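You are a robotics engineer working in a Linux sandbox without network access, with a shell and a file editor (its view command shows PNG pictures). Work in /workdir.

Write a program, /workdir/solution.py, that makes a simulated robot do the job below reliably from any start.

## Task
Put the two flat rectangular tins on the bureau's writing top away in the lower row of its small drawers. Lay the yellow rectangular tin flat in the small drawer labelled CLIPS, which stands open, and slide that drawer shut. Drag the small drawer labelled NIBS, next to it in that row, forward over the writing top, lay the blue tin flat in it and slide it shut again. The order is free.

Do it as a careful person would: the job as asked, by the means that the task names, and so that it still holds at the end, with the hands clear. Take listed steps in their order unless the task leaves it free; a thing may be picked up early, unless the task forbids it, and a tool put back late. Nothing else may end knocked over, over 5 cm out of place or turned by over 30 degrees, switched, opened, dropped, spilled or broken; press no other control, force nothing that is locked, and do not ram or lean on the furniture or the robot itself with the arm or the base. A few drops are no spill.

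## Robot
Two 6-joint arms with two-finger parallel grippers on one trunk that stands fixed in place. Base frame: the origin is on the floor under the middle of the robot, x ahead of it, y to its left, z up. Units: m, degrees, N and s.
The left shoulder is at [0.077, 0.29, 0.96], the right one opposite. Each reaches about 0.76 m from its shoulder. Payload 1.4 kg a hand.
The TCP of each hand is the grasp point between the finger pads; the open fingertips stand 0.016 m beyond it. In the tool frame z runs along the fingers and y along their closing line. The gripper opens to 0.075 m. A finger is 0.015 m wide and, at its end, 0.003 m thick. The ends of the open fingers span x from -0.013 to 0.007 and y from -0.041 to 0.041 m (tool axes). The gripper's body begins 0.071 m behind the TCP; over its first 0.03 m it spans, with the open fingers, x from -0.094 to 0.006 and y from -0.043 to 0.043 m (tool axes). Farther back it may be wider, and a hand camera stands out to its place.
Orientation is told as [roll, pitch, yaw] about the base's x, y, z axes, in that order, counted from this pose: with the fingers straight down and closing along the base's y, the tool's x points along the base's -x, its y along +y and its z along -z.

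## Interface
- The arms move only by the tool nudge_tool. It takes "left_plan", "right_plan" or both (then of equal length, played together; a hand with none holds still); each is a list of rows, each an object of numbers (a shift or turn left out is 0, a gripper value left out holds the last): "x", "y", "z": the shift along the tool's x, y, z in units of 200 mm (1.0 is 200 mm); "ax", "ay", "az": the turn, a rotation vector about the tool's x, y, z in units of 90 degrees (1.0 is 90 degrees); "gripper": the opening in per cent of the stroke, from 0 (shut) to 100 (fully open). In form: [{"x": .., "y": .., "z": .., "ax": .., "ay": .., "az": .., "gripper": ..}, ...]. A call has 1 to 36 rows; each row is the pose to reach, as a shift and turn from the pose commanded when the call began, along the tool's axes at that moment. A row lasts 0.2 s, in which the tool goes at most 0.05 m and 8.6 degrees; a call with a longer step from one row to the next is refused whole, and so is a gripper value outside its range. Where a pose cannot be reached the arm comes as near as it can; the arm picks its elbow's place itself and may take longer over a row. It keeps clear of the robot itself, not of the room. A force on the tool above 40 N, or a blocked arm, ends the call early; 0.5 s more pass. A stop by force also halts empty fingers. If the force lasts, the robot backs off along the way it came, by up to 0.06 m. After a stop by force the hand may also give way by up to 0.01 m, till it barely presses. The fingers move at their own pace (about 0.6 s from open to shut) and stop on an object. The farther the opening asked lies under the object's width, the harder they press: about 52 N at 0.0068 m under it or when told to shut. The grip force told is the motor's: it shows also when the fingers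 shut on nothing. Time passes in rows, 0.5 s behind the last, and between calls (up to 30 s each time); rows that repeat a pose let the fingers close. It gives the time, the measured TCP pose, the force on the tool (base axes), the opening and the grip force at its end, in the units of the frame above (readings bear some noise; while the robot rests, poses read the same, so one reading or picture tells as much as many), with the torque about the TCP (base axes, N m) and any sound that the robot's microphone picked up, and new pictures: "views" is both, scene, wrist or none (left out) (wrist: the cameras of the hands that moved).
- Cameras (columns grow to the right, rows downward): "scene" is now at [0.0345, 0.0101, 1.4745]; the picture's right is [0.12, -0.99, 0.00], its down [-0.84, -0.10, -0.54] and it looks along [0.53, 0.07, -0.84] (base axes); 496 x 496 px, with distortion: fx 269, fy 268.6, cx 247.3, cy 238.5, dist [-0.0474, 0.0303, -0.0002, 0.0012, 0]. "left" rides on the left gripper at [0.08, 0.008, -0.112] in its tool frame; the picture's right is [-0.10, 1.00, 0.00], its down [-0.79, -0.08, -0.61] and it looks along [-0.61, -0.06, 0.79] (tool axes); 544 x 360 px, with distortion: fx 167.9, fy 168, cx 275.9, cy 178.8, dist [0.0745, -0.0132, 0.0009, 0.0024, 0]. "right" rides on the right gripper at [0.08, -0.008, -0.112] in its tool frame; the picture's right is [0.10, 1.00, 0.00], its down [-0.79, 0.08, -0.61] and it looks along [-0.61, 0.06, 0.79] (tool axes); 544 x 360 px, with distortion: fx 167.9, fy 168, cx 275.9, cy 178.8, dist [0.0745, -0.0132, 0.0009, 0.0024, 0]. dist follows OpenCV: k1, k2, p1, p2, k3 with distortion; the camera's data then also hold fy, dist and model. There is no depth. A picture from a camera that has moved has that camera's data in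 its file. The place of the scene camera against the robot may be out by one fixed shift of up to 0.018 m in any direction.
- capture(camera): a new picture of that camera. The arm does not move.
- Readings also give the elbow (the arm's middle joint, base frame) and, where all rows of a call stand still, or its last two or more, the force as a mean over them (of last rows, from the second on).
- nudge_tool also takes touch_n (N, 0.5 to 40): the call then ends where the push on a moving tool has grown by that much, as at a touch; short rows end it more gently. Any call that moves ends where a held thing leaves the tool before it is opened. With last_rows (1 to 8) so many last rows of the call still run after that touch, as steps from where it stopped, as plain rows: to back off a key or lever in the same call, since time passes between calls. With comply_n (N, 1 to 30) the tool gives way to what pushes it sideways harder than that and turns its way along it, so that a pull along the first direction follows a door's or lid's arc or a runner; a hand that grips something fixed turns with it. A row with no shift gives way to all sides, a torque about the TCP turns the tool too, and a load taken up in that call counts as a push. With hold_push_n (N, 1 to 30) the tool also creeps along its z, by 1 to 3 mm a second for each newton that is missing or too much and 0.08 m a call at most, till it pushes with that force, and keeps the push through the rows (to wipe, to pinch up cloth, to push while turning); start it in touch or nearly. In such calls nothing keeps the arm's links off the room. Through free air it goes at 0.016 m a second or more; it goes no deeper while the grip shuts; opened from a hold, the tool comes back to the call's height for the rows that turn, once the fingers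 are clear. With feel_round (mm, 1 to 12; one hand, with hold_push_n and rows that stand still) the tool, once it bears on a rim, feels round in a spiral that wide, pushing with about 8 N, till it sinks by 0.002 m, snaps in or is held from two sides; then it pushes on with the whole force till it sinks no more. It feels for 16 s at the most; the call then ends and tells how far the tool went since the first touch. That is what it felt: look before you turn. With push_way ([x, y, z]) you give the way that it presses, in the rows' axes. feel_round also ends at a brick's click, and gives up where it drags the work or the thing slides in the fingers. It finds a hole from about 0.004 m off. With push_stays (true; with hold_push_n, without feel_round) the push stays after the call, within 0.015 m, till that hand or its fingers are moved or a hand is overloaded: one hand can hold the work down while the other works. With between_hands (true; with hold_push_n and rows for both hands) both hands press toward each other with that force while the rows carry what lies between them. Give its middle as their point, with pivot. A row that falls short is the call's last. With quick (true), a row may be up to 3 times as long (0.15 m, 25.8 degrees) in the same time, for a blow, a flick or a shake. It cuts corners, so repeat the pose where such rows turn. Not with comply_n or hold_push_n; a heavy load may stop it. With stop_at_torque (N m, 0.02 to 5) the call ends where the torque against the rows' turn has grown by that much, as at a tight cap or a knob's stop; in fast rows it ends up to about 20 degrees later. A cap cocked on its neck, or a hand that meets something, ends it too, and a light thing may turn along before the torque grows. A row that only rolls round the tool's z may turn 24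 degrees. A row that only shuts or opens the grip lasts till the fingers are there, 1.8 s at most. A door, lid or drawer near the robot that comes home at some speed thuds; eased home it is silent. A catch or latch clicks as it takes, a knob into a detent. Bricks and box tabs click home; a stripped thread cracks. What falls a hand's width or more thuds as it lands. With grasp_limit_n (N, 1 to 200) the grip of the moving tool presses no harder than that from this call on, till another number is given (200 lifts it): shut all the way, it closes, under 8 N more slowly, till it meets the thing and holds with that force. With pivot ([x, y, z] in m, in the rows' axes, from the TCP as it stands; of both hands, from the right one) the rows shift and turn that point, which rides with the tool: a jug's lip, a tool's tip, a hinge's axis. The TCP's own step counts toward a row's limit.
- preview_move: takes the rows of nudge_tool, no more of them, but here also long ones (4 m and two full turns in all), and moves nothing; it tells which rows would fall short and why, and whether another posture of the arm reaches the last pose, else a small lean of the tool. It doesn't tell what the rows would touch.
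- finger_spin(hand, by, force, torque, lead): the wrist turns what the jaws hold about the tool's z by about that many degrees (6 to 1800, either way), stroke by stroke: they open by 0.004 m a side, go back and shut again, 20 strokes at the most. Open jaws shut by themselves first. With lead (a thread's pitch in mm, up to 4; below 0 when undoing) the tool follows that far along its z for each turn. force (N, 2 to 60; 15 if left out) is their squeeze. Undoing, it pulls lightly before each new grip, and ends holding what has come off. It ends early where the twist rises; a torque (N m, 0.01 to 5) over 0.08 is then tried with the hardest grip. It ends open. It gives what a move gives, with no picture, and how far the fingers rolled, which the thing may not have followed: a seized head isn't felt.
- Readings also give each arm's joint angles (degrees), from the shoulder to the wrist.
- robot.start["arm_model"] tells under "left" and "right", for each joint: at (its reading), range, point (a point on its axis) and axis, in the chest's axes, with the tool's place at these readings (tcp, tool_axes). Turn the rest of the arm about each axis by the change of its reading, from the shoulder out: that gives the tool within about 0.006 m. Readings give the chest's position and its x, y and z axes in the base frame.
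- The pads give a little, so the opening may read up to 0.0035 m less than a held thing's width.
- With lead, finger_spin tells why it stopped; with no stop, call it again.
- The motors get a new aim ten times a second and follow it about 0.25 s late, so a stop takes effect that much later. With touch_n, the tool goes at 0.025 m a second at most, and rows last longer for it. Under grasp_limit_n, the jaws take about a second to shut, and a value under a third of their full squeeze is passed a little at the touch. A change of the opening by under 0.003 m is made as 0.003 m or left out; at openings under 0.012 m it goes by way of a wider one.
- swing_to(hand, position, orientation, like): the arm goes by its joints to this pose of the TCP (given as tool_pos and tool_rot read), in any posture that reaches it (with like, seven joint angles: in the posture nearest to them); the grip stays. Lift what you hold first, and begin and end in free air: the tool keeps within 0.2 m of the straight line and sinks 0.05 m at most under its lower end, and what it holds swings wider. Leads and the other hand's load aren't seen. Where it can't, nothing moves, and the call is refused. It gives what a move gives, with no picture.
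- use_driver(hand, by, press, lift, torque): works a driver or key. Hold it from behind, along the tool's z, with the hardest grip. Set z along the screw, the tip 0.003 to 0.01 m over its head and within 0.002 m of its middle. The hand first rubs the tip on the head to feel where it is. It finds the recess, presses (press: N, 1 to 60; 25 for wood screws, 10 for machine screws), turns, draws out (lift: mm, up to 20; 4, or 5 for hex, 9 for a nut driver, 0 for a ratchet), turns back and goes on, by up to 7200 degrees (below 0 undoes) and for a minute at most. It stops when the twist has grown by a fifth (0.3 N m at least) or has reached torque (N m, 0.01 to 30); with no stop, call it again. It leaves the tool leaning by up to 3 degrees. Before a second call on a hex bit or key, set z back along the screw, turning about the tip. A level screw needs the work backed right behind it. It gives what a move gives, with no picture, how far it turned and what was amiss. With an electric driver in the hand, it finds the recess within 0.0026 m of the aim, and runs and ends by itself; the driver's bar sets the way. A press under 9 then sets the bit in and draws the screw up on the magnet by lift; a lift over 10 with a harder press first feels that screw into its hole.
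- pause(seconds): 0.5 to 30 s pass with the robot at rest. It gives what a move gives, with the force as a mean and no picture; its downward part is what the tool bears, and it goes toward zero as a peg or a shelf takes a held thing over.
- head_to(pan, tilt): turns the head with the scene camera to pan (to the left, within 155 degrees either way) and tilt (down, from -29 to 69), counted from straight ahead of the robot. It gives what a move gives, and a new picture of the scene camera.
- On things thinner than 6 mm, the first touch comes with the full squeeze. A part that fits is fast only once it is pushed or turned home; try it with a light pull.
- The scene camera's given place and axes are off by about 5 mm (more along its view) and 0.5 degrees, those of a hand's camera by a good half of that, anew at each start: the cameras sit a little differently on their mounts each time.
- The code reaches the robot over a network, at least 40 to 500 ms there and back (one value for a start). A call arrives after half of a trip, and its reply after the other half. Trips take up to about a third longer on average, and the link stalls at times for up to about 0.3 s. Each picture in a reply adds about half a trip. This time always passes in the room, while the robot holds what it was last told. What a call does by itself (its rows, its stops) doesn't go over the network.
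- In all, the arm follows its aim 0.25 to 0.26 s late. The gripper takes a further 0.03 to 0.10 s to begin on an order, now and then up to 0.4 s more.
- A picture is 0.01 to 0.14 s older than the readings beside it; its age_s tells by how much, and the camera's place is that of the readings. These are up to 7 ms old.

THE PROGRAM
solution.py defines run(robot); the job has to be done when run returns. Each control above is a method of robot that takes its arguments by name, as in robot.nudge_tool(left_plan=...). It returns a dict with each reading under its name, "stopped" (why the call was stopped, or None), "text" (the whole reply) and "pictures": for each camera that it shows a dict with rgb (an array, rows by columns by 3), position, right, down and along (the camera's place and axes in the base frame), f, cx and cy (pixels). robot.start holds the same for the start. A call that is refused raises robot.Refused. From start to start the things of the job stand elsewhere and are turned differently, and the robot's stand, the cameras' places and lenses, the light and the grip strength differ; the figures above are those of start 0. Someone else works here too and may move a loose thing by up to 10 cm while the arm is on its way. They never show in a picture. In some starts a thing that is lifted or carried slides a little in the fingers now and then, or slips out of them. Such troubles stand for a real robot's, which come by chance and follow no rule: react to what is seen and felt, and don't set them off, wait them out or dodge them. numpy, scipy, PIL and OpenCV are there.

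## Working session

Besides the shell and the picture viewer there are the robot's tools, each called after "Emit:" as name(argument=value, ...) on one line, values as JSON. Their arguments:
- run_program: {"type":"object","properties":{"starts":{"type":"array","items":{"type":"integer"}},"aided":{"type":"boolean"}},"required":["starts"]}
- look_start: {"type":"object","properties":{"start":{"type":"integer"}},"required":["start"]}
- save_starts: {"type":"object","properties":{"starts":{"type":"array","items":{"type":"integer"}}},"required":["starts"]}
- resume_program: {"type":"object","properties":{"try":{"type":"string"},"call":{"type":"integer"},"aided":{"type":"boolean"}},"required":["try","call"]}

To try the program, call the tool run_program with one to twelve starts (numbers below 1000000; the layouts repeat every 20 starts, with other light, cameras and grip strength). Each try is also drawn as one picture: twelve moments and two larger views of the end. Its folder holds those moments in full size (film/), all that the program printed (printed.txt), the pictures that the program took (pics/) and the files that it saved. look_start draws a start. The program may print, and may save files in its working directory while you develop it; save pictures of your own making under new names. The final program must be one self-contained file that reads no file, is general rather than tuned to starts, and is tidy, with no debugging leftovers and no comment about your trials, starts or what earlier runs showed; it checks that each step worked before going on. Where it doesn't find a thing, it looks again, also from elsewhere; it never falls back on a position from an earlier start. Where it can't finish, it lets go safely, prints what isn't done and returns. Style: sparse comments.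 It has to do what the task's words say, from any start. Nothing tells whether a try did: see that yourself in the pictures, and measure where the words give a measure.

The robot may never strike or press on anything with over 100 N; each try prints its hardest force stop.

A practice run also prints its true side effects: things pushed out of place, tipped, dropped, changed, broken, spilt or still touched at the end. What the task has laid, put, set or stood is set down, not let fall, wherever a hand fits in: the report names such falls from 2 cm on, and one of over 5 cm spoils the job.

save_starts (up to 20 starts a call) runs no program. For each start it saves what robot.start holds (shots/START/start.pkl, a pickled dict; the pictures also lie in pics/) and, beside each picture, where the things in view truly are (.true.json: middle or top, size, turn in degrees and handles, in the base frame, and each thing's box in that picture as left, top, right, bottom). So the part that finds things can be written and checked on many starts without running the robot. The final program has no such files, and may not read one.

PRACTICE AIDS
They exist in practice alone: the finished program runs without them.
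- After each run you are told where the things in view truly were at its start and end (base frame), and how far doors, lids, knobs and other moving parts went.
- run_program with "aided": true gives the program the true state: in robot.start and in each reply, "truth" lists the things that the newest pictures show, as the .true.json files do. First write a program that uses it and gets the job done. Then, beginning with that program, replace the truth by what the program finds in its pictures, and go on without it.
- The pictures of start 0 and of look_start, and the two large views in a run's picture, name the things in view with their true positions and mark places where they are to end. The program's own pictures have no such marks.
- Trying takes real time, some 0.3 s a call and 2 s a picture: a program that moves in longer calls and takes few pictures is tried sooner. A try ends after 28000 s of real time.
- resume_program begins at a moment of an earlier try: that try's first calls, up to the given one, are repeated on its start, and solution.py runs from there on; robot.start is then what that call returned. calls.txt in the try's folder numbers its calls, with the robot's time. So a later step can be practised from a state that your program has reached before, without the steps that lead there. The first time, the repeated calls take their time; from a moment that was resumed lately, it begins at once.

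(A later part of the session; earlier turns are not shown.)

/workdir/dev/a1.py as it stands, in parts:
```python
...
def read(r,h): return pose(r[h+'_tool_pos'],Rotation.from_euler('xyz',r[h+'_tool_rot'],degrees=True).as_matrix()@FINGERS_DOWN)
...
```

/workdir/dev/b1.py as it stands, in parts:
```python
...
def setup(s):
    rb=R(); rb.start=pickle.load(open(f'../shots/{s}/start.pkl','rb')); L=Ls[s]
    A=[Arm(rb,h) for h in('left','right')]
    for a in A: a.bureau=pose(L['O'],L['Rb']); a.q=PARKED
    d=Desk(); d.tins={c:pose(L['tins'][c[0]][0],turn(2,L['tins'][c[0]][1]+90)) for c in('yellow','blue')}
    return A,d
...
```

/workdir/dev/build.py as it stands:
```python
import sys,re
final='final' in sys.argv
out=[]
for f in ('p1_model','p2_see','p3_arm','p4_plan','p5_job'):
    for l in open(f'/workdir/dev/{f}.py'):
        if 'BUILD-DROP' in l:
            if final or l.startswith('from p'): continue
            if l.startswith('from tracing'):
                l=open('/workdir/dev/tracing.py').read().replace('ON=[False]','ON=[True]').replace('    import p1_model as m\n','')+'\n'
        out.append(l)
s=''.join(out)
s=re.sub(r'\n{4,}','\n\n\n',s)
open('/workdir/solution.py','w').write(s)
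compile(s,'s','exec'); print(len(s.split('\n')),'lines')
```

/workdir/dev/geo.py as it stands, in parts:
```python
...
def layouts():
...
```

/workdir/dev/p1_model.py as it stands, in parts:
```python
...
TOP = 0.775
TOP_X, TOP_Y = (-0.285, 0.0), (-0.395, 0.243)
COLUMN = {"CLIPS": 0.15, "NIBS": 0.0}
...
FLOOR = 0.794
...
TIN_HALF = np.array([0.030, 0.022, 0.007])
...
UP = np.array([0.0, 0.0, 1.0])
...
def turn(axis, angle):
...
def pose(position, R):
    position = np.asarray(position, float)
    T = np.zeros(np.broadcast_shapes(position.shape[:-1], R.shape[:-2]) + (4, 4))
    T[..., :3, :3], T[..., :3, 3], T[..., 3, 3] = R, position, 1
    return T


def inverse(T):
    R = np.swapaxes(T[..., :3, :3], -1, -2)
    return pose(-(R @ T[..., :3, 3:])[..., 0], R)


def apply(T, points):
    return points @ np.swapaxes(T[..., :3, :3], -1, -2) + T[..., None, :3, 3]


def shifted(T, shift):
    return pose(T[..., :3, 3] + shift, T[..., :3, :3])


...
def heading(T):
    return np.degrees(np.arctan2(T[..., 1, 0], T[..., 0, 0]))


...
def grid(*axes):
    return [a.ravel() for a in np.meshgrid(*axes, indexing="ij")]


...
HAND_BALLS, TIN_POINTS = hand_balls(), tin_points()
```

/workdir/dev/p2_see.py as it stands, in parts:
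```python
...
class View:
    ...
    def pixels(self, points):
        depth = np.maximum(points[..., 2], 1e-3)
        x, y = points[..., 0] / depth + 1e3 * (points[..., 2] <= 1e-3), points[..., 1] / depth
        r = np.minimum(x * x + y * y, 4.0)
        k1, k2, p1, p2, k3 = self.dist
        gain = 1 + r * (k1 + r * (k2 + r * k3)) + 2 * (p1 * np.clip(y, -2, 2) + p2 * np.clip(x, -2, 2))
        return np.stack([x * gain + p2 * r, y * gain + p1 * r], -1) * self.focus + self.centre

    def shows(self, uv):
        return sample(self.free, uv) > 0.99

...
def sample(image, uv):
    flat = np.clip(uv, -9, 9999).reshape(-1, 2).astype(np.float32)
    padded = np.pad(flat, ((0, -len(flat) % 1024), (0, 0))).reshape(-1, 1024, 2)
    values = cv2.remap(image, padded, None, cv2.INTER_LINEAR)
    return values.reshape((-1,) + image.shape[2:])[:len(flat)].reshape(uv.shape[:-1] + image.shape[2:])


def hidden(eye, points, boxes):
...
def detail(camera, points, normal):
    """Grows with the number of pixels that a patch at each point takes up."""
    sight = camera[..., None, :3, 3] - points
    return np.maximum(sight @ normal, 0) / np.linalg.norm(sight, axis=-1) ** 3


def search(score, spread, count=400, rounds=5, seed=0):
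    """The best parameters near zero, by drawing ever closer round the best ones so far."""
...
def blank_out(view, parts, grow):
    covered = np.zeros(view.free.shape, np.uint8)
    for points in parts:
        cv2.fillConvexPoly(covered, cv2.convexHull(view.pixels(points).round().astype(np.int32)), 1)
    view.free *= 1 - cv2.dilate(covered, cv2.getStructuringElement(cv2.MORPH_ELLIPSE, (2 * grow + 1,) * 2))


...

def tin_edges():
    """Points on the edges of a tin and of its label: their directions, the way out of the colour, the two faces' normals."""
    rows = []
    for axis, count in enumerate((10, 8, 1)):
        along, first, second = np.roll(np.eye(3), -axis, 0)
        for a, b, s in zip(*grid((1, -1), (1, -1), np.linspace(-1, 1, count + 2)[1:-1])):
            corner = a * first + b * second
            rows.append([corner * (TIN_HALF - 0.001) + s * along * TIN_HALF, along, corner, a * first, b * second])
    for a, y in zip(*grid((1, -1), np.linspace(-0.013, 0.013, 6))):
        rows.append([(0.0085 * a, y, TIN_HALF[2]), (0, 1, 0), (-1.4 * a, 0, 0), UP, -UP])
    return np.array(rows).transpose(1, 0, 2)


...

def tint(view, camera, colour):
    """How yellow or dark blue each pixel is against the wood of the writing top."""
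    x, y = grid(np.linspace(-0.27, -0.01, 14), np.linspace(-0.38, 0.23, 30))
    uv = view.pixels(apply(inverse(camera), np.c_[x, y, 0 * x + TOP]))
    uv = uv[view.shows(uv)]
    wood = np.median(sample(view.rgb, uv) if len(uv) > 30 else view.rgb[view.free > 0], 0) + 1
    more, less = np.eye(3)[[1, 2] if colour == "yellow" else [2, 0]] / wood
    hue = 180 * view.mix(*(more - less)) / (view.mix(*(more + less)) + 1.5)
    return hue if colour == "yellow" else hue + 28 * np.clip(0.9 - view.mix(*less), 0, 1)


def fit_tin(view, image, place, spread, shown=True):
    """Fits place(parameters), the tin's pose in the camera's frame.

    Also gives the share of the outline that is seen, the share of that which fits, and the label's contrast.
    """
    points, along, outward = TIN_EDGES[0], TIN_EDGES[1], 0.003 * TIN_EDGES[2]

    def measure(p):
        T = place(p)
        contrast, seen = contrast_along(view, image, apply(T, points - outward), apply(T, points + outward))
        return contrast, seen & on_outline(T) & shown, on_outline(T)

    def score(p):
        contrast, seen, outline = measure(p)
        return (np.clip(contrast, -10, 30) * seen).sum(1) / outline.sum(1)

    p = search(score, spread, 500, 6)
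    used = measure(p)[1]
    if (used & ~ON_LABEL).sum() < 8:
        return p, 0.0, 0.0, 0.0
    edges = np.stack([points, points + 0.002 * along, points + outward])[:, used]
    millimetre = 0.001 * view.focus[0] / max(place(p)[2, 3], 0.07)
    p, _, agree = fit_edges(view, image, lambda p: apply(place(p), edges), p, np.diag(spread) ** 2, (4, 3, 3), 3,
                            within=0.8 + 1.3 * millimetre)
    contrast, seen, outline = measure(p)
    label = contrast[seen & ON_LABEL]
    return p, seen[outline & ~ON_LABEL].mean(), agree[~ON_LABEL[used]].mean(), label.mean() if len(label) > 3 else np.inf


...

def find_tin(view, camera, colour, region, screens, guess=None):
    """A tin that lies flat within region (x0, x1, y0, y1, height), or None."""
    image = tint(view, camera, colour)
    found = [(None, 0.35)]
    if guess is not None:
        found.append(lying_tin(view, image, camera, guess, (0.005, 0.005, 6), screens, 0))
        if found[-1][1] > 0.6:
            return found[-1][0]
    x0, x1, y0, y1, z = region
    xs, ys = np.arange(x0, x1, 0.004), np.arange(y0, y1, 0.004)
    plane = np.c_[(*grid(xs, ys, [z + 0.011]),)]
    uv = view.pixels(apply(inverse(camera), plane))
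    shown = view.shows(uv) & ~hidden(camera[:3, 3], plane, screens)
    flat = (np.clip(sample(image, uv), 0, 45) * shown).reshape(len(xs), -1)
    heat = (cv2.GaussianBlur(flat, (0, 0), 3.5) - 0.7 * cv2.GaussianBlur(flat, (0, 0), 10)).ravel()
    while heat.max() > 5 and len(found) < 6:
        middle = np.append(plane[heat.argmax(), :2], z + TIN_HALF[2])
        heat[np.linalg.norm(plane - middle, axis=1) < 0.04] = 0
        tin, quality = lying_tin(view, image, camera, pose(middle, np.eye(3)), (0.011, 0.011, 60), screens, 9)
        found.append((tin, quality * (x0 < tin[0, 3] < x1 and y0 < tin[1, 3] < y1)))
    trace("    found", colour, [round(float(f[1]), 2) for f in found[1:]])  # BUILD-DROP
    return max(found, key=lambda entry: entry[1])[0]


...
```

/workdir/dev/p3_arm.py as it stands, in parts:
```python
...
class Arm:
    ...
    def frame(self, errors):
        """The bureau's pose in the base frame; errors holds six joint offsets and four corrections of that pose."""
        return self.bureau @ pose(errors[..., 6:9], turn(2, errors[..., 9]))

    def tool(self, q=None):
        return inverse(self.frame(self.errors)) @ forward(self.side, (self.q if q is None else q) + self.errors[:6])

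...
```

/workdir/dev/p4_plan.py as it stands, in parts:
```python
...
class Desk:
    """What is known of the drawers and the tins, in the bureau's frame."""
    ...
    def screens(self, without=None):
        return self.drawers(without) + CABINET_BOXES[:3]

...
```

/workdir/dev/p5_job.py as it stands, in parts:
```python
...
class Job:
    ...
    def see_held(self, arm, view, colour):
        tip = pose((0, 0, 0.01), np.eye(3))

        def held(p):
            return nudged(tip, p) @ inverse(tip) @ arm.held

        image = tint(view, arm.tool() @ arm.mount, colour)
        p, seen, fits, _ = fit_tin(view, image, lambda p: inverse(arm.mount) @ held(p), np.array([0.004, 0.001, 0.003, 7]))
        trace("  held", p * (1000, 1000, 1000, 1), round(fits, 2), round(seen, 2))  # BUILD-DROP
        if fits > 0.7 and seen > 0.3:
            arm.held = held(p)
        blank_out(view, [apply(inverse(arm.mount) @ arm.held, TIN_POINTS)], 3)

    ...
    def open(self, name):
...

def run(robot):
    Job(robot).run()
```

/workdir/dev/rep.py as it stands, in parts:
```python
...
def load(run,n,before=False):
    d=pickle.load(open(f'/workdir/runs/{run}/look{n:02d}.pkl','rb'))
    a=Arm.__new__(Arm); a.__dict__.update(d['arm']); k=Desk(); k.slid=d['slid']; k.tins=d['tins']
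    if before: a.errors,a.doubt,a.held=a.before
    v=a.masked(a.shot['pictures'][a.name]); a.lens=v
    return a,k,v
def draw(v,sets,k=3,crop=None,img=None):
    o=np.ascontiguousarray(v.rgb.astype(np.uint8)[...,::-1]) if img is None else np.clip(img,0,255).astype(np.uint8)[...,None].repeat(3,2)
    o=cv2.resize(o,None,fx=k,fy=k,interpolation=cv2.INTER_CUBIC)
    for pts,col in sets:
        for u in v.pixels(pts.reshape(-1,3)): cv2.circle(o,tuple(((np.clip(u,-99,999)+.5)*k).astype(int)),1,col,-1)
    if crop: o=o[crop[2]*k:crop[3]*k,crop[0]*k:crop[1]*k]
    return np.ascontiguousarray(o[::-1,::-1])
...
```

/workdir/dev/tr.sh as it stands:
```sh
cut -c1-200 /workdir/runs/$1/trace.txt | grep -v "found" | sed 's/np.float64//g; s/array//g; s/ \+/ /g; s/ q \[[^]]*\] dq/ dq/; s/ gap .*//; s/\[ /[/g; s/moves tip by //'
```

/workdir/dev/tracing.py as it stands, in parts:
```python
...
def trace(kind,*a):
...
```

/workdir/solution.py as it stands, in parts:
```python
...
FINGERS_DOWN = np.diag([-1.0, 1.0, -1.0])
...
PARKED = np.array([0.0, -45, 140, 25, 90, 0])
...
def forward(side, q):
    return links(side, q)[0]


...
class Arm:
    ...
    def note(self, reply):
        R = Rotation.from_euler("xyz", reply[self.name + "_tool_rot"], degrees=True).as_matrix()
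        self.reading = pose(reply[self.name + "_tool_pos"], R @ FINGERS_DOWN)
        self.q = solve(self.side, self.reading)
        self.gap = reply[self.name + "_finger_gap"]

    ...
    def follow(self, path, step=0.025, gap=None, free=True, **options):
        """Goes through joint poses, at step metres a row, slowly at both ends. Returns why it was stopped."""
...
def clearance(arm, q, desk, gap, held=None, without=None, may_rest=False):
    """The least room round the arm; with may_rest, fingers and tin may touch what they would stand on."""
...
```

View /tmp/m.png

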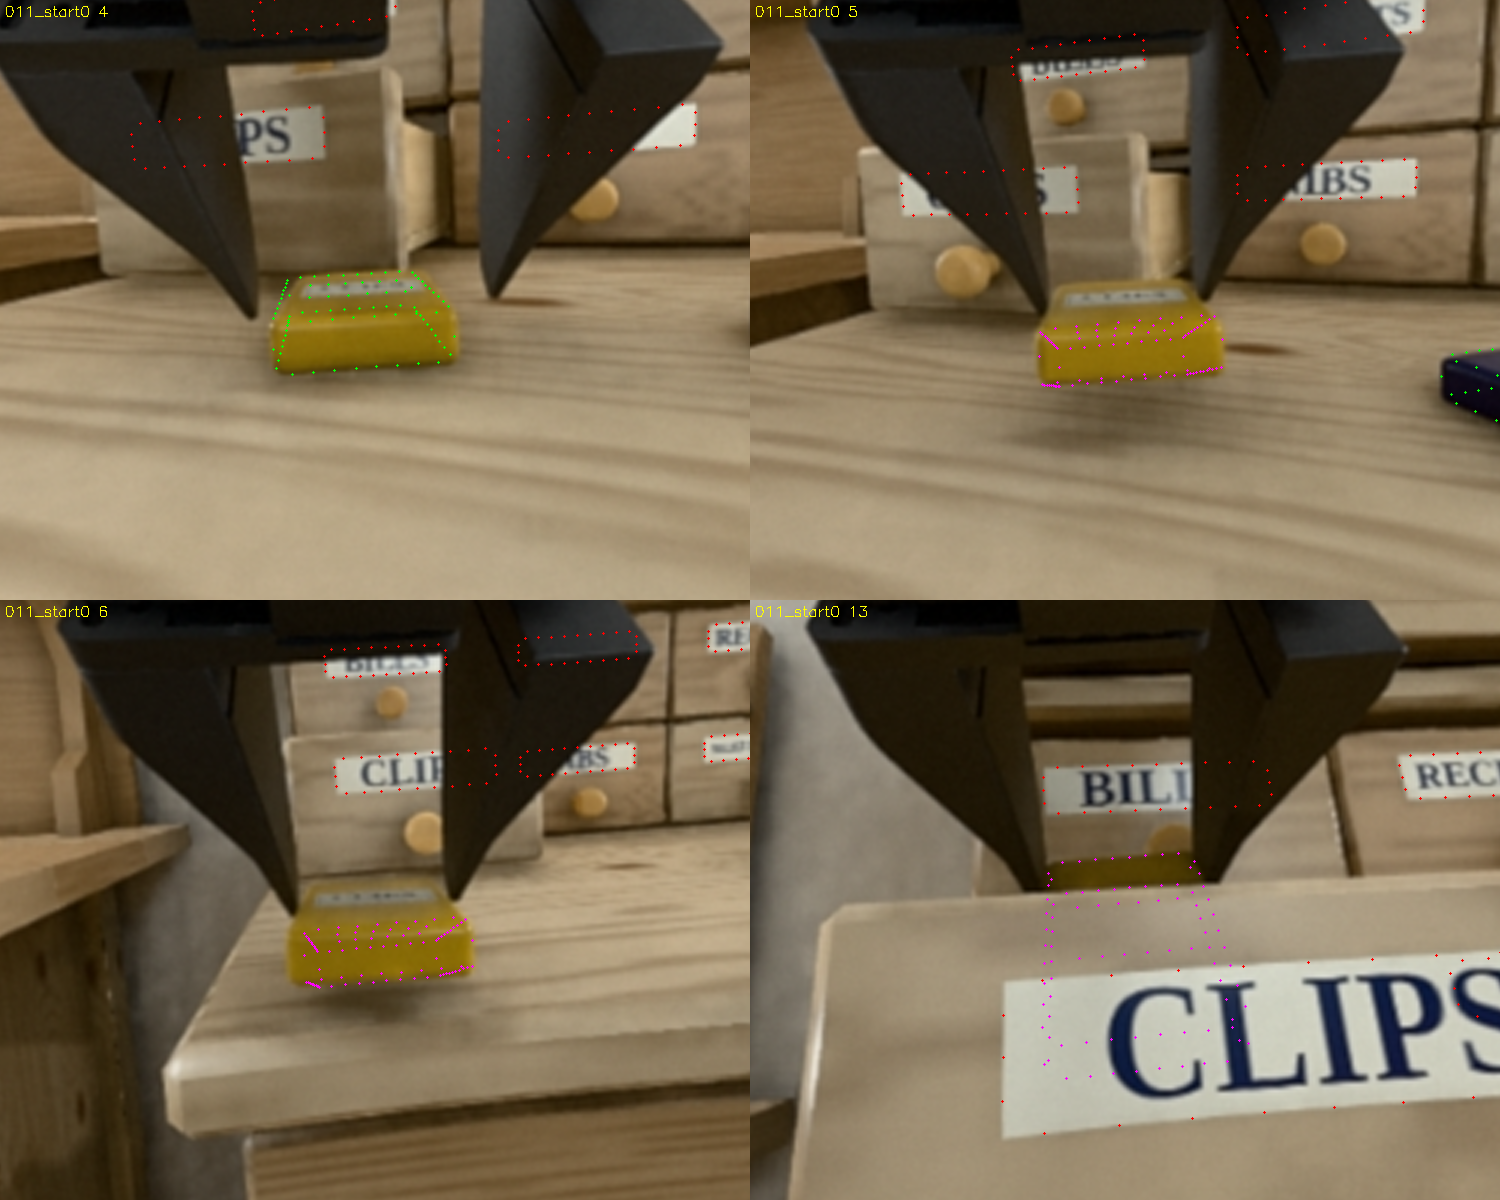

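```bash
cd /workdir/dev && cp p2_see.py old_p2_edges.txt && python3 - <<'E'
s=open('p2_see.py').read()
a=s.index('def tin_edges('); b=s.index('def tint(')
s=s[:a]+s[b:]
a=s.index('def fit_tin('); b=s.index('def find_tin(')
s=s[:a]+'''def cast(T, rays):
    """Which rays meet the paint and which the label of a tin that has the pose T in the camera's frame."""
    eyes = inverse(T)[..., :3, 3:].astype(np.float32)
    ways = np.swapaxes(T[..., :3, :3], -1, -2).astype(np.float32) @ rays.T + np.float32(1e-9)
    middle, half = -eyes / ways, abs(np.float32(TIN_HALF - 0.0003)[:, None] / ways)
    enter = (middle - half).max(-2)
    hit = enter < (middle + half).min(-2)
    x, y, z = np.moveaxis(eyes + ways * enter[..., None, :], -2, 0)
    label = hit & (abs(x) < 0.0085) & (abs(y) < 0.0175) & (z > 0.006)
    return hit & ~label, label


def fit_tin(view, image, camera, place, spread, screens):
    """Fits place(parameters), a tin's pose, to the tinted patch round it.

    Also gives the share of the tin that is in view, how well patch and paint overlap, and how plain the label is.
    """
    p, scatter = np.zeros(len(spread)), np.random.default_rng(0).uniform(-2, 2, (40, len(spread)))
    for width in (spread, np.minimum(spread, np.where(spread < 1, 0.003, 6))):
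        points = apply(inverse(camera) @ place(p + scatter * width), TIN_POINTS[::5]).reshape(-1, 3)
        ahead = np.clip(points[:, :2] / np.maximum(points[:, 2:], 0.02), -2, 2)
        rays = np.c_[tuple(grid(*np.linspace(ahead.min(0), ahead.max(0), 40).T, [1]))].astype(np.float32)
        uv, depth = view.pixels(rays), np.median(points[:, 2])
        shown = view.shows(uv) & ~screened(camera, rays, place(p), screens)
        values = sample(image, uv)
        if (values[shown] > 22).sum() < 20:
            return p, 0.0, 0.0, 0.0
        low, high = np.percentile(values[shown], 25), np.median(values[shown & (values > 22)])
        middle = (min(low, high - 16) + high) / 2
        weight = np.clip((values - middle) / (0.6 * (high - middle)), -0.7, 1)[shown]

        def score(step):
            paint, label = cast(inverse(camera) @ place(p + step), rays[shown])
            return (paint - 0.5 * label) @ weight - 0.002 * abs(weight).sum() * (((p + step) / spread) ** 2).sum(1) / 4

        p = p + search(score, width, 200, 6)
    paint, label = cast(inverse(camera) @ place(p), rays)
    seen, paint, label = shown[paint].mean() if paint.any() else 0.0, paint[shown], label[shown]
    overlap = (paint & (weight > 0)).sum() / max((paint | (weight > 0)).sum(), 1)
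    return p, seen, overlap, high - np.median(values[shown][label]) if label.sum() > 15 else np.inf


def screened(camera, rays, tin, screens):
    """Which rays meet a screen before they reach the middle plane of a tin."""
    ways, eye, up = rays @ camera[:3, :3].T, camera[:3, 3], tin[:3, 2]
    reach = np.clip(((tin[:3, 3] - eye) @ up) / (ways @ up + 1e-9), 0, None)
    far = np.linalg.norm(tin[:3, 3] - eye) / np.linalg.norm(ways, axis=1)
    return hidden(eye, eye + ways * np.clip(reach, far - 0.025, far + 0.02)[:, None], screens)


def lying_tin(view, image, camera, guess, spread, screens, least_label):
    """The pose of a tin that lies flat near guess, and how well it is seen there."""
    def lying(p):
        return shifted(guess, p * (1, 1, 0)) @ pose(np.zeros(3), turn(2, p[..., 2]))

    p, seen, overlap, label = fit_tin(view, image, camera, lying, np.array(spread), screens)
    trace("    fit", lying(p)[:2, 3] * 1000, np.round([seen * 100, overlap * 100, label]))  # BUILD-DROP
    plain = overlap > 0.6 and label > least_label and detail(camera, lying(p)[None, :3, 3], UP)[0] > 2.8
    return lying(p), overlap * seen * plain


'''+s[b:]
s=s.replace("(0.005, 0.005, 6), screens, 0)","(0.005, 0.005, 6), screens, -9)").replace("(0.011, 0.011, 60), screens, 9)","(0.013, 0.013, 70), screens, 12)")
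s=s.replace("uv, depth = view.pixels(rays), np.median(points[:, 2])","uv = view.pixels(rays)")
open('p2_see.py','w').write(s)
E
cat > c8.py <<'E'
from rep import *
import geo,p2_see,time
Ls=geo.layouts(); D=pickle.load(open('tinset.pkl','rb')); d=Desk()
rows=[]; orig=p2_see.fit_tin; t=time.time()
def spy(view,image,camera,place,spread,screens):
    r=orig(view,image,camera,place,spread,screens); cands.append((place(r[0]),)+r[1:]); return r[0],0,0,0
p2_see.fit_tin=spy
for i,(s,v,C) in enumerate(D):
    for c in('yellow','blue'):
        p,yaw=Ls[s]['tins'][c[0]]; T0=pose(p,turn(2,yaw+90)); cands=[]
        p2_see.find_tin(v,C,c,(*TOP_X,*TOP_Y,TOP),d.screens(),T0@pose((.003,.003,0),turn(2,3)))
        uv=v.pixels(apply(inverse(C)@T0,TIN_POINTS)); vis=(v.shows(uv)&~hidden(C[:3,3],apply(T0,TIN_POINTS),d.screens())).mean()
        for k,(T,seen,ov,lab) in enumerate(cands):
            rows.append([i,c=='blue',k,np.linalg.norm((T-T0)[:2,3])*1000,abs((heading(T)-heading(T0)+90)%180-90),seen,ov,min(lab,99),detail(C,T[None,:3,3],UP)[0],vis,*T[:2,3]*1000])
r=np.array(rows,float); pickle.dump(r,open('feat.pkl','wb')); print(time.time()-t)
np.set_printoptions(suppress=True,linewidth=200,precision=2,threshold=99999)
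print('i blue k err ang seen overlap label detail vis x y')
for b in(0,1):
    g=r[(r[:,1]==b)&(r[:,2]==0)&(r[:,9]>.6)&(r[:,8]>2.8)]; print(b,len(g)); print(np.percentile(g[:,3:8],[0,5,50,90,100],axis=0))
    print(g[(g[:,3]>4)|(g[:,4]>4)|(g[:,6]<.75)])
    for x in g:
        o=r[(r[:,0]==x[0])&(r[:,1]==b)&(r[:,2]>0)]
        if not len(o) or (o[:,3]+o[:,4]).min()>x[3]+x[4]+5: print('global miss',x[:2],o[o[:,3]<40][:,3:8].tolist() if 0 else '')
print('false'); print(r[(r[:,3]+r[:,4]>14)&(r[:,6]>.55)&(r[:,5]*r[:,6]>.33)&(r[:,8]>2.8)&(r[:,7]>8)])
E
python3 c8.py
```

```text
106.91848969459534
i blue k err ang seen overlap label detail vis x y
0 50
[[ 0.21  0.02  0.5   0.56 43.9 ]
 [ 0.59  0.08  0.77  0.69 45.59]
 [ 1.45  1.27  1.    0.87 58.81]
 [ 2.33  3.13  1.    0.89 70.65]
 [13.73  7.41  1.    0.95 82.79]]
[[  12.      0.      0.      1.45    4.11    1.      0.88   63.04    9.13    1.   -162.57   71.25]
 [  18.      0.      0.      3.24    1.42    0.82    0.6    70.58    5.77    0.82 -255.88  172.12]
 [  59.      0.      0.      1.7     0.18    1.      0.62   49.28    5.29    1.   -259.61  148.41]
 [  74.      0.      0.     13.73    2.14    1.      0.95   82.79   10.26    0.9  -172.9   168.49]
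 [  80.      0.      0.      2.31    7.41    1.      0.56   53.63    4.12    0.97 -165.2   155.83]]
1 48
[[ 0.37  0.02  0.68  0.76  6.31]
 [ 0.53  0.13  0.76  0.78 18.3 ]
 [ 2.03  0.71  1.    0.87 23.68]
 [ 3.45  2.1   1.    0.9  30.97]
 [ 4.96  4.06  1.    0.92 36.07]]
[[   4.      1.      0.      4.88    0.18    1.      0.85   24.4     2.95    1.   -158.82  -62.7 ]
 [   6.      1.      0.      2.61    4.06    1.      0.84   19.49    3.93    1.   -160.79  -61.31]
 [   7.      1.      0.      4.96    2.02    1.      0.85   21.44    3.79    1.   -158.39  -62.4 ]
 [  85.      1.      0.      4.01    0.6     1.      0.82    6.31    6.67    1.   -188.45   61.7 ]]
false
[[  74.      0.      0.     13.73    2.14    1.      0.95   82.79   10.26    0.9  -172.9   168.49]
 [  74.      0.      1.     14.27    2.14    1.      0.94   82.65   10.17    0.9  -172.57  169.02]
 [  74.      0.      2.     14.26    2.95    1.      0.94   82.64   10.18    0.9  -172.57  168.98]
 [  74.      0.      3.     14.01    2.07    1.      0.96   82.93   10.22    0.9  -172.68  168.66]
 [  85.      1.      4.     54.43   29.74    1.      0.61   51.08    3.7     1.   -187.14  112.35]]
```

```bash
cd /workdir/dev && python3 - <<'E'
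s=open('p5_job.py').read()
old=s[s.index("        image = tint(view, arm.tool() @ arm.mount, colour)\n        p, seen"):s.index("        blank_out(view, [apply(inverse(arm.mount) @ arm.held")]
new='''        camera, spread = arm.tool() @ arm.mount, np.array([0.003, 0.001, 0.003, 5])
        p, seen, overlap, _ = fit_tin(view, tint(view, camera, colour), camera, lambda p: arm.tool() @ held(p), spread,
                                      self.desk.screens())
        trace("  held", p * (1000, 1000, 1000, 1), round(seen, 2), round(overlap, 2))  # BUILD-DROP
        if overlap > 0.7 and seen > 0.6:
            arm.held = held(p)
'''
s=s.replace(old,new); open('p5_job.py','w').write(s)
s=open('p2_see.py').read()
s=s.replace("plain = overlap > 0.6 and","plain = overlap > 0.55 and"); open('p2_see.py','w').write(s)
E
cat > c9.py <<'E'
from rep import *
import tracing,p5_job,p2_see
p5_job.trace=p2_see.trace=lambda *a:print(*a)
J=Job.__new__(Job); ims=[]
for n in range(1,45):
    a,d,v=load('011_start0',n,True); J.desk=d
    if a.held is None: continue
    if n in(5,6): a.held=load('011_start0',5,True)[0].held
    print(n,end=''); J.see_held(a,v,'yellow' if n<20 else 'blue')
for n in(15,40,41):
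    a,d,v=load('011_start0',n); name='CLIPS' if n<20 else 'NIBS'
    region = (-0.095, 0.03, COLUMN[name] - 0.062, COLUMN[name] + 0.062, FLOOR)
    print(find_tin(v,a.tool()@a.mount,'yellow' if n<20 else 'blue',region,d.screens()) is not None)
E
python3 c9.py; python3 rep.py 011_start0 1 14 15 38 39 40 41
```

```text
5  held [  2.2   1.4   4.5 -13.6] 0.96 0.91
6  held [  2.6   1.7   5.1 -14.3] 0.97 0.91
11  held [-1.8 -0.8  5.4 -1.6] 0.93 0.95
12  held [-2.4 -0.2  1.   4.5] 0.92 0.94
13  held [ 0.7 -0.2  0.5  1.5] 0.08 0.95
14  held [0. 0. 0. 0.] 0.0 0.0
23  held [ 0.9  0.8 -5.3 -5.6] 0.83 0.91
24  held [ 0.1  0.7 -0.2 -3.1] 0.84 0.95
34  held [-2.6  0.6  4.4 -0.4] 0.93 0.95
35  held [-5.6  0.4 11.7 -7.6] 0.94 0.89
36  held [ -3.2   0.5   9.2 -11.5] 0.95 0.87
37  held [ -3.3   0.4  11.6 -14.4] 0.95 0.86
38  held [ 2.9 -1.  -0.2 17.2] 0.26 0.73
39  held [0. 0. 0. 0.] 0.0 0.0
    fit [-40.8 167.1] [100.  77.  39.]
    fit [-40.7 166.9] [100.  75.  39.]
    fit [-40.3 167.5] [100.  77.  39.]
    fit [-46.3 137.9] [100.  33.  17.]
    fit [ 3.7 58. ] [0. 0. 0.]
    found yellow [0.77, 0.75, 0.77, 0.0, 0.0]
True
    fit [-34.2 -15.9] [36. 71. 16.]
    fit [-71.  -19.4] [16. 68. 30.]
    found blue [0.25, 0.11]
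False
    fit [-34.   -6.1] [100.  66.  18.]
    fit [-69.5 -22.6] [44. 60. 26.]
    found blue [0.66, 0.26]
TrueTraceback (most recent call last):
  File "/workdir/dev/rep.py", line 24, in <module>
    run=sys.argv[1]; k=int(sys.argv[2]); crop=None if k<3 else (150,400,60,260); ims=[overlay(run,int(n),k,crop) for n in sys.argv[3:]]
                                                                                      ~~~~~~~^^^^^^^^^^^^^^^^^^^
  File "/workdir/dev/rep.py", line 20, in overlay
    for T in d.tins.values(): S.append((apply(C@T,TIN_EDGES[0]),(0,255,0)))
                                                  ^^^^^^^^^
NameError: name 'TIN_EDGES' is not defined
```

View /tmp/m.png

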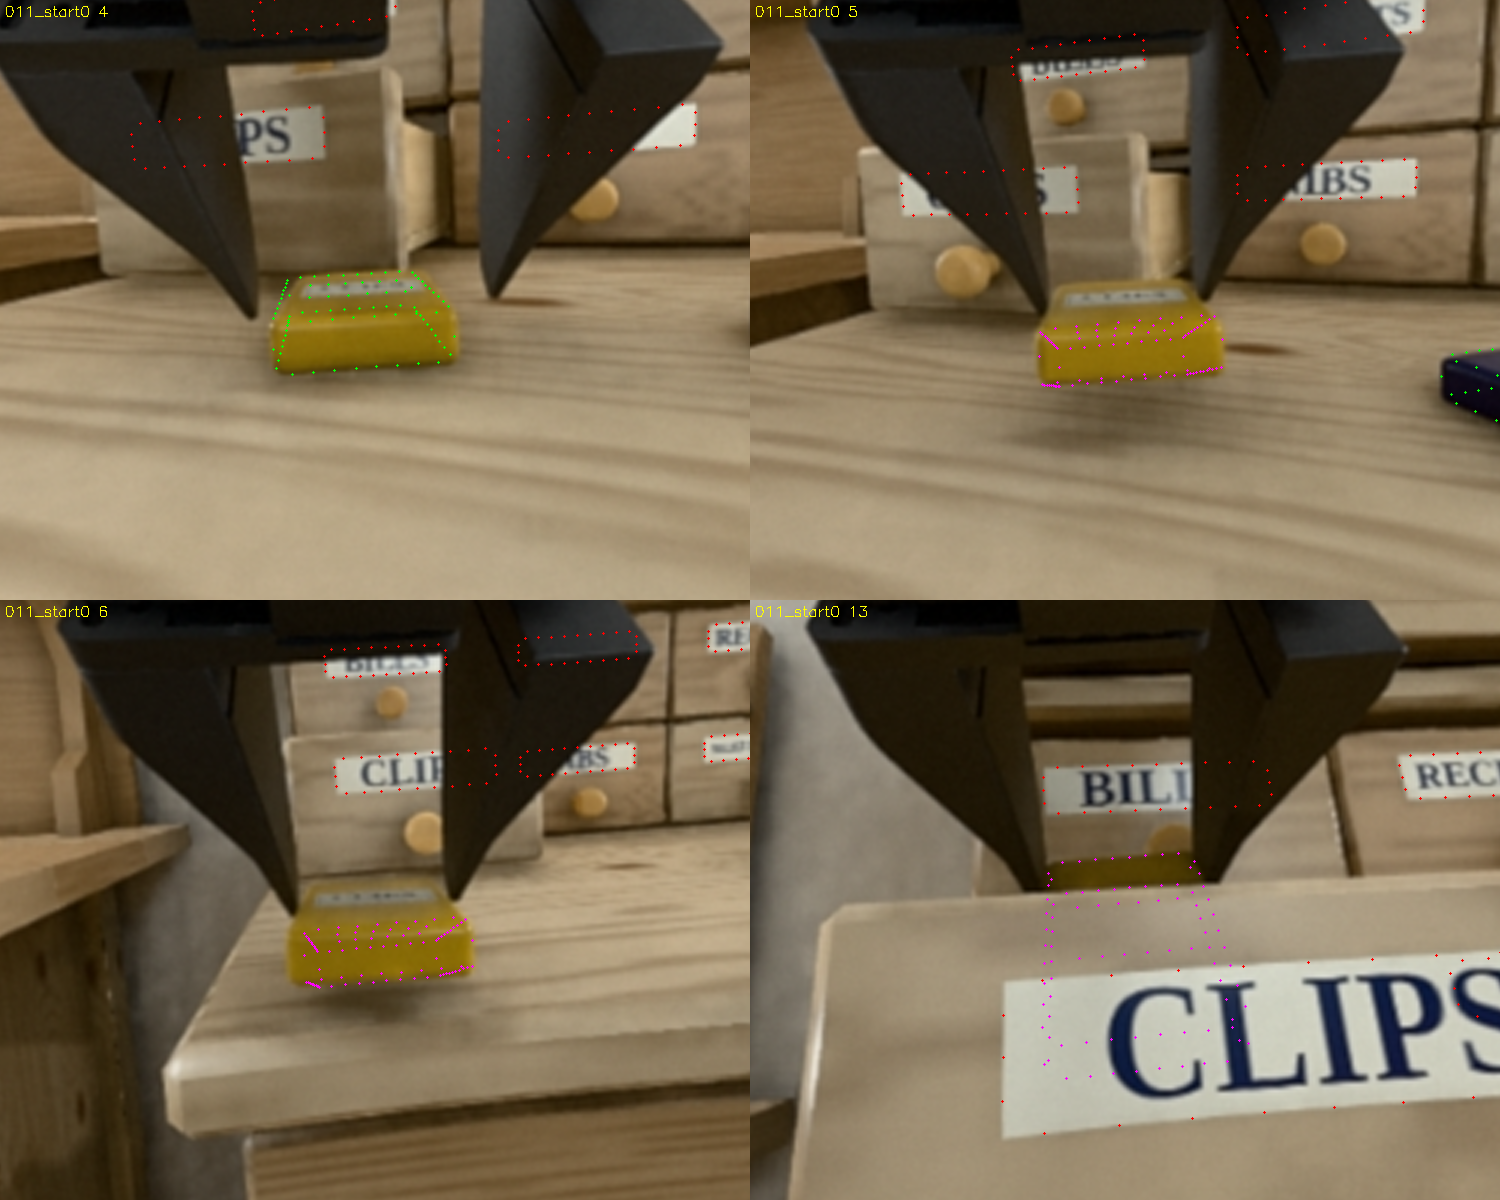

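```bash
cd /workdir/dev && sed -i 's/TIN_EDGES\[0\]/TIN_POINTS/g' rep.py && python3 - <<'E'
s=open('p5_job.py').read()
old=s[s.index("        camera, spread = arm.tool() @ arm.mount, np.array([0.003"):s.index("        blank_out(view, [apply(inverse(arm.mount) @ arm.held")]
new='''        camera, screens = arm.tool() @ arm.mount, self.desk.screens()
        image, fits = tint(view, camera, colour), []
        for spread in ((0.0005, 0.0005, 0.0005, 0.5), (0.005, 0.001, 0.005, 15)):
            fits.append(fit_tin(view, image, camera, lambda p: arm.tool() @ held(p), np.array(spread), screens))
        (_, seen, stayed, _), (p, _, slid, _) = fits
        trace("  held", p * (1000, 1000, 1000, 1), round(seen, 2), round(stayed, 2), round(slid, 2))  # BUILD-DROP
        if seen > 0.6 and slid > max(stayed + 0.12, 0.75):
            arm.held = held(p)
'''
s=s.replace(old,new); open('p5_job.py','w').write(s)
s=open('p2_see.py').read()
s=s.replace("np.minimum(spread, np.where(spread < 1, 0.003, 6))","np.minimum(spread, np.where(spread < 0.1, 0.003, 6))")
s=s.replace("TIN_POINTS[::5]).reshape(-1, 3)","1.15 * TIN_POINTS[::3]).reshape(-1, 3)")
open('p2_see.py','w').write(s)
s=open('c9.py').read()
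s=s.replace("    if n in(5,6): a.held=load('011_start0',5,True)[0].held","    a.held=load('011_start0',max(k for k in(5,11,23,34) if k<=n),True)[0].held")
open('c9.py','w').write(s[:s.index('for n in(15')])
E
python3 c9.py; python3 rep.py 011_start0 1 14 15 34 37 40 41
```

```text
5  held [  0.2   0.7   8.1 -12.5] 0.92 0.77 0.91
6  held [ -0.5   0.6  10.3 -12.3] 0.9 0.77 0.92
11  held [-1.7 -0.7  5.7 -1.8] 0.92 0.91 0.94
12  held [-1.9 -0.5  1.7  3.1] 0.92 0.91 0.92
13  held [ 1.4  0.   1.3 -2.3] 0.07 0.9 0.88
14  held [0. 0. 0. 0.] 0.0 0.0 0.0
23  held [-0.8  0.1 -3.1 -3.8] 0.86 0.9 0.92
24  held [-0.1  0.4 -4.  -4.1] 0.84 0.94 0.94
34  held [-1.6  0.9  4.1 -3. ] 0.91 0.94 0.97
35  held [ -2.9   0.7   7.8 -12.3] 0.92 0.77 0.87
36  held [ -2.    0.7   8.1 -15.7] 0.92 0.75 0.85
37  held [ -2.2   0.5   9.  -15.1] 0.91 0.74 0.87
38  held [ 5.9  1.3 -1.8 25.5] 0.22 0.82 1.0
39  held [0. 0. 0. 0.] 0.0 0.0 0.0
```

View /tmp/m.png

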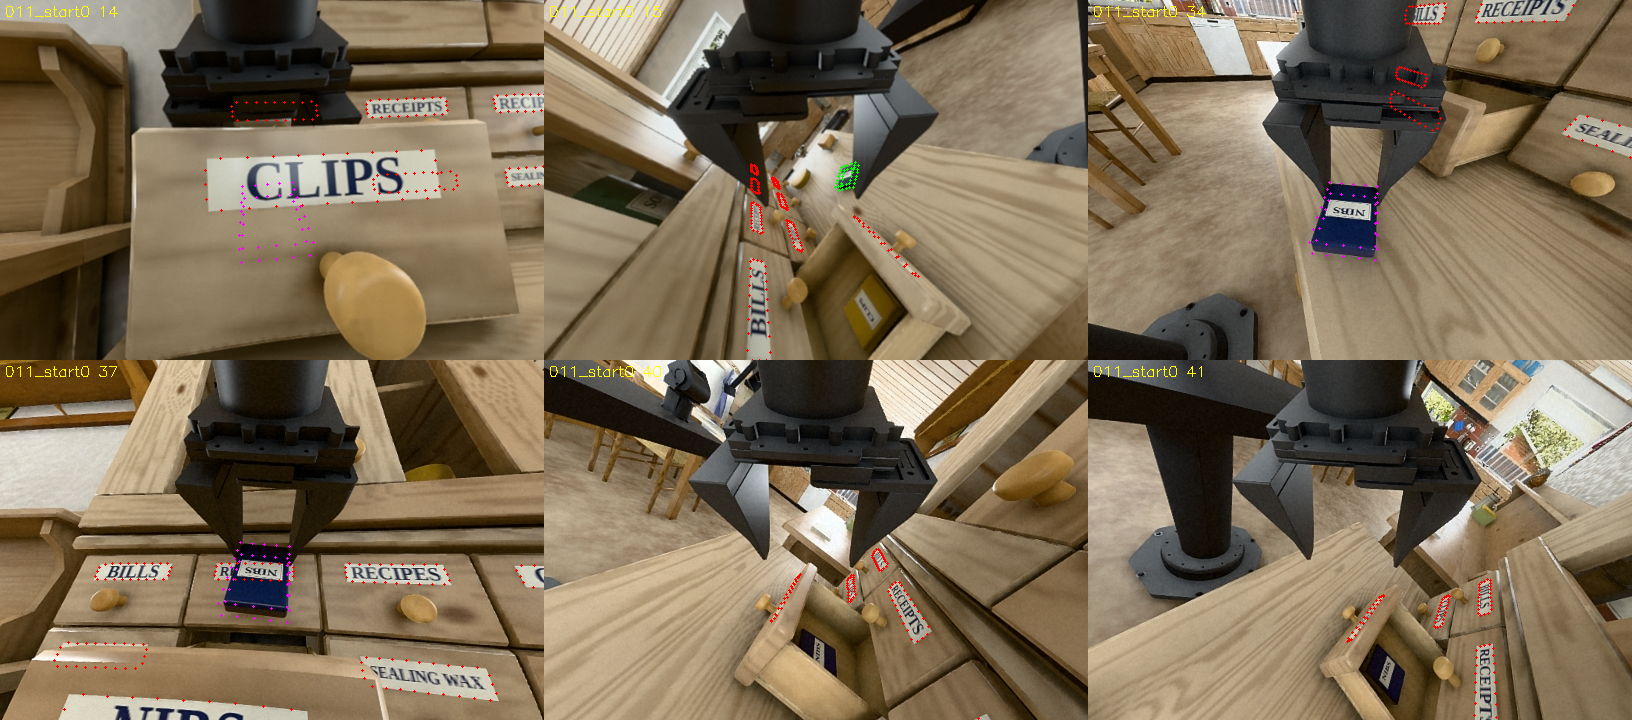

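```bash
cd /workdir/dev && cat > c10.py <<'E'
from rep import *
ims=[]
for n,m in((34,34),(35,34),(37,34),(5,5)):
    a,d,v=load('011_start0',n,True); h=load('011_start0',m,True)[0].held
    S=[(apply(inverse(a.mount)@h,TIN_POINTS),(255,0,255))]; cr=(240,340,80,200)
    ims.append(np.vstack([draw(v,S,4,cr),draw(v,S,4,cr,tint(v,a.tool()@a.mount,'blue' if n>20 else 'yellow')*3+40)]))
cv2.imwrite('/tmp/m.png',np.hstack(ims))
E
python3 c10.py; sh tr.sh 011_start0 | grep -n -B3 -A14 "look 34 "
```

```text
219- held [1.2 0.4 -1. -2.4] 0.9 0.74
220- fix 27/30 [-0.3 1. 0.2]
221- drawers {'CLIPS': None, 'NIBS': None}
222: look 34 at [-226.9 -78.7 815.5]
223-laying [-43.3 -12.7 845. ] 22.462609278979592
224- r t292 at [-58. -30.1 927.6] err [-0.2 -0.7 -1.4] dq [-0. 0.1 -0.1 0.3 0.1 0.1] -+--+- F [-3.7, -0.8, 0.9]
225- held [-0.7 -0. 1.6 -2. ] 0.89 0.71
226- fix 102/104 [-1.5 1.9 -3.5]
227- drawers {'CLIPS': 0.0, 'NIBS': 111.6}
228- look 35 at [-59.5 -28.2 924.1]
229-laying [-44.4 -15.2 845.4] 22.97081739068419
230- r t296 at [-66.2 -23.9 923.6] err [-2.6 -2. -5.2] dq [-0.2 -0.2 1. -0. -0.3 -0. ] +-+-++ F [5.9, 1.3, -2.4]
231- held [1.3 0. -2.6 2.6] 0.89 0.74
232- fix 90/94 [0.9 -2.5 -0.9]
233- drawers {'CLIPS': None, 'NIBS': 111.6}
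234- look 36 at [-65.3 -26.4 922.7]
235-laying [-42.6 -13.7 844.8] 22.18494125703397
236- r t299 at [-63.3 -20.9 928. ] err [-2.1 -0. -1.8] dq [0. -0.3 0.7 -0. -0.1 -0. ] ++-++- F [-6.2, -2.8, 0.6]
```

View /tmp/m.png

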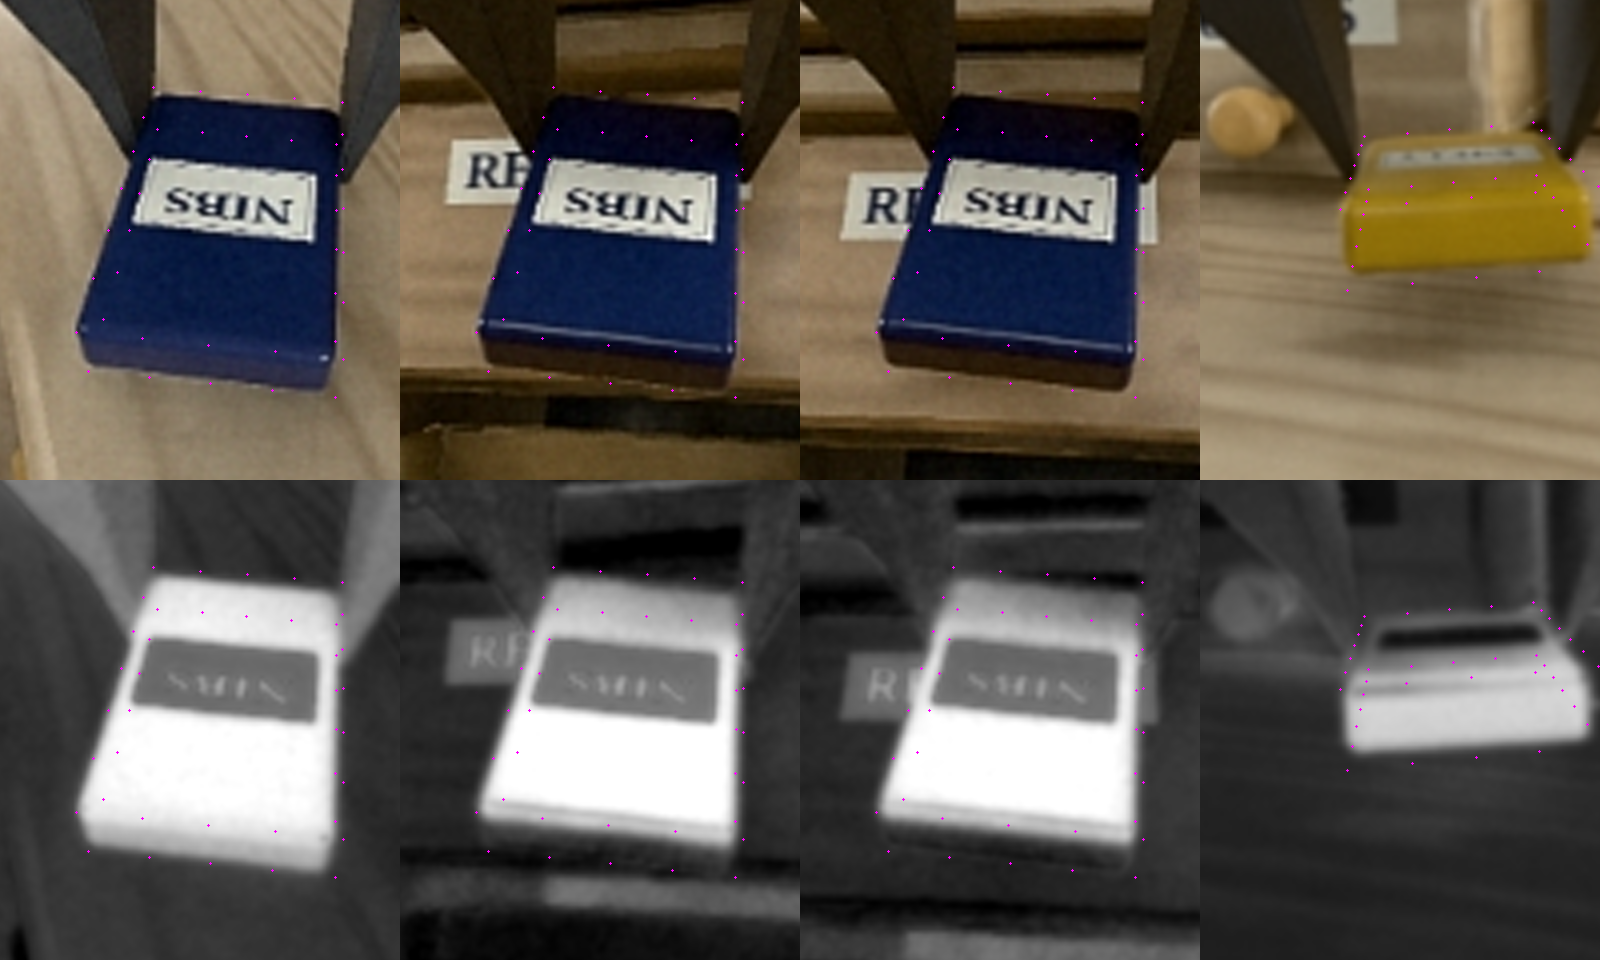

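```bash
cd /workdir/dev && sed -i 's/slid > max(stayed + 0.12, 0.75)/slid > max(stayed + 0.2, 0.75)/' p5_job.py && python3 build.py && python3 - <<'E'
s=open('/workdir/solution.py').read()
s=s[:s.index('def run(robot):')]+'''
def run(robot):
    import pickle
    J=Job(robot); log=[]
    a=J.arms[0]
    def rec(tag):
        r=a.reply; log.append((tag,a.command.copy(),a.reading.copy(),np.array(r['left_joint angles']),r['clock']))
    def swing(q):
        T=forward(1,q); e=Rotation.from_matrix(T[:3,:3]@FINGERS_DOWN).as_euler('xyz',degrees=True)
        r=robot.swing_to(hand='left',position=[float(x) for x in T[:3,3]],orientation=[float(x) for x in e])
        a.note(r); a.reply=r; a.command=T; print(r['text'][:700]); rec('swing')
    for arm in J.arms: arm.follow([PARKED],0.03)
    def tour(tag):
        rng=np.random.default_rng(0)
        base=np.array([0,35.,40,60,90,0])
        a.follow([PARKED*0+(0,-10,100,40,90,0),base],0.03); rec(tag)
        for k in range(12):
            q=base+rng.uniform(-1,1,6)*(3,3,8,4,4,4); a.lag*=0
            a.follow([q],0.01); rec(tag); log[-1]+=(q,)
        a.follow([PARKED*0+(0,-10,100,40,90,0),PARKED],0.03)
    tour('before')
    swing(PARKED)
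    tour('after')
    swing(a.q)
    print(robot.preview_move(left_plan=[{'z':4.0}])['text'][:600])
    pickle.dump(log,open('log.pkl','wb'))
'''
open('/workdir/solution.py','w').write(s)
import sys; sys.path.insert(0,'.')
from b1 import *
A,d=setup(0); a=A[0]
for q in ([0,35.,40,60,90,0],[0,-10,100,40,90,0],[3,38,48,64,90,0]): print(forward(1,np.array(q))[:3,3]*1000,clearance(a,np.array(q),d,.075))
E
```

```text
1307 lines
[ 591.3  300.  1096.6] 0.06499999731779099
[ 434.9  300.  1091.8] 0.06499999731779099
[ 564.1  273.6 1014.9] 0.06499999731779099
```

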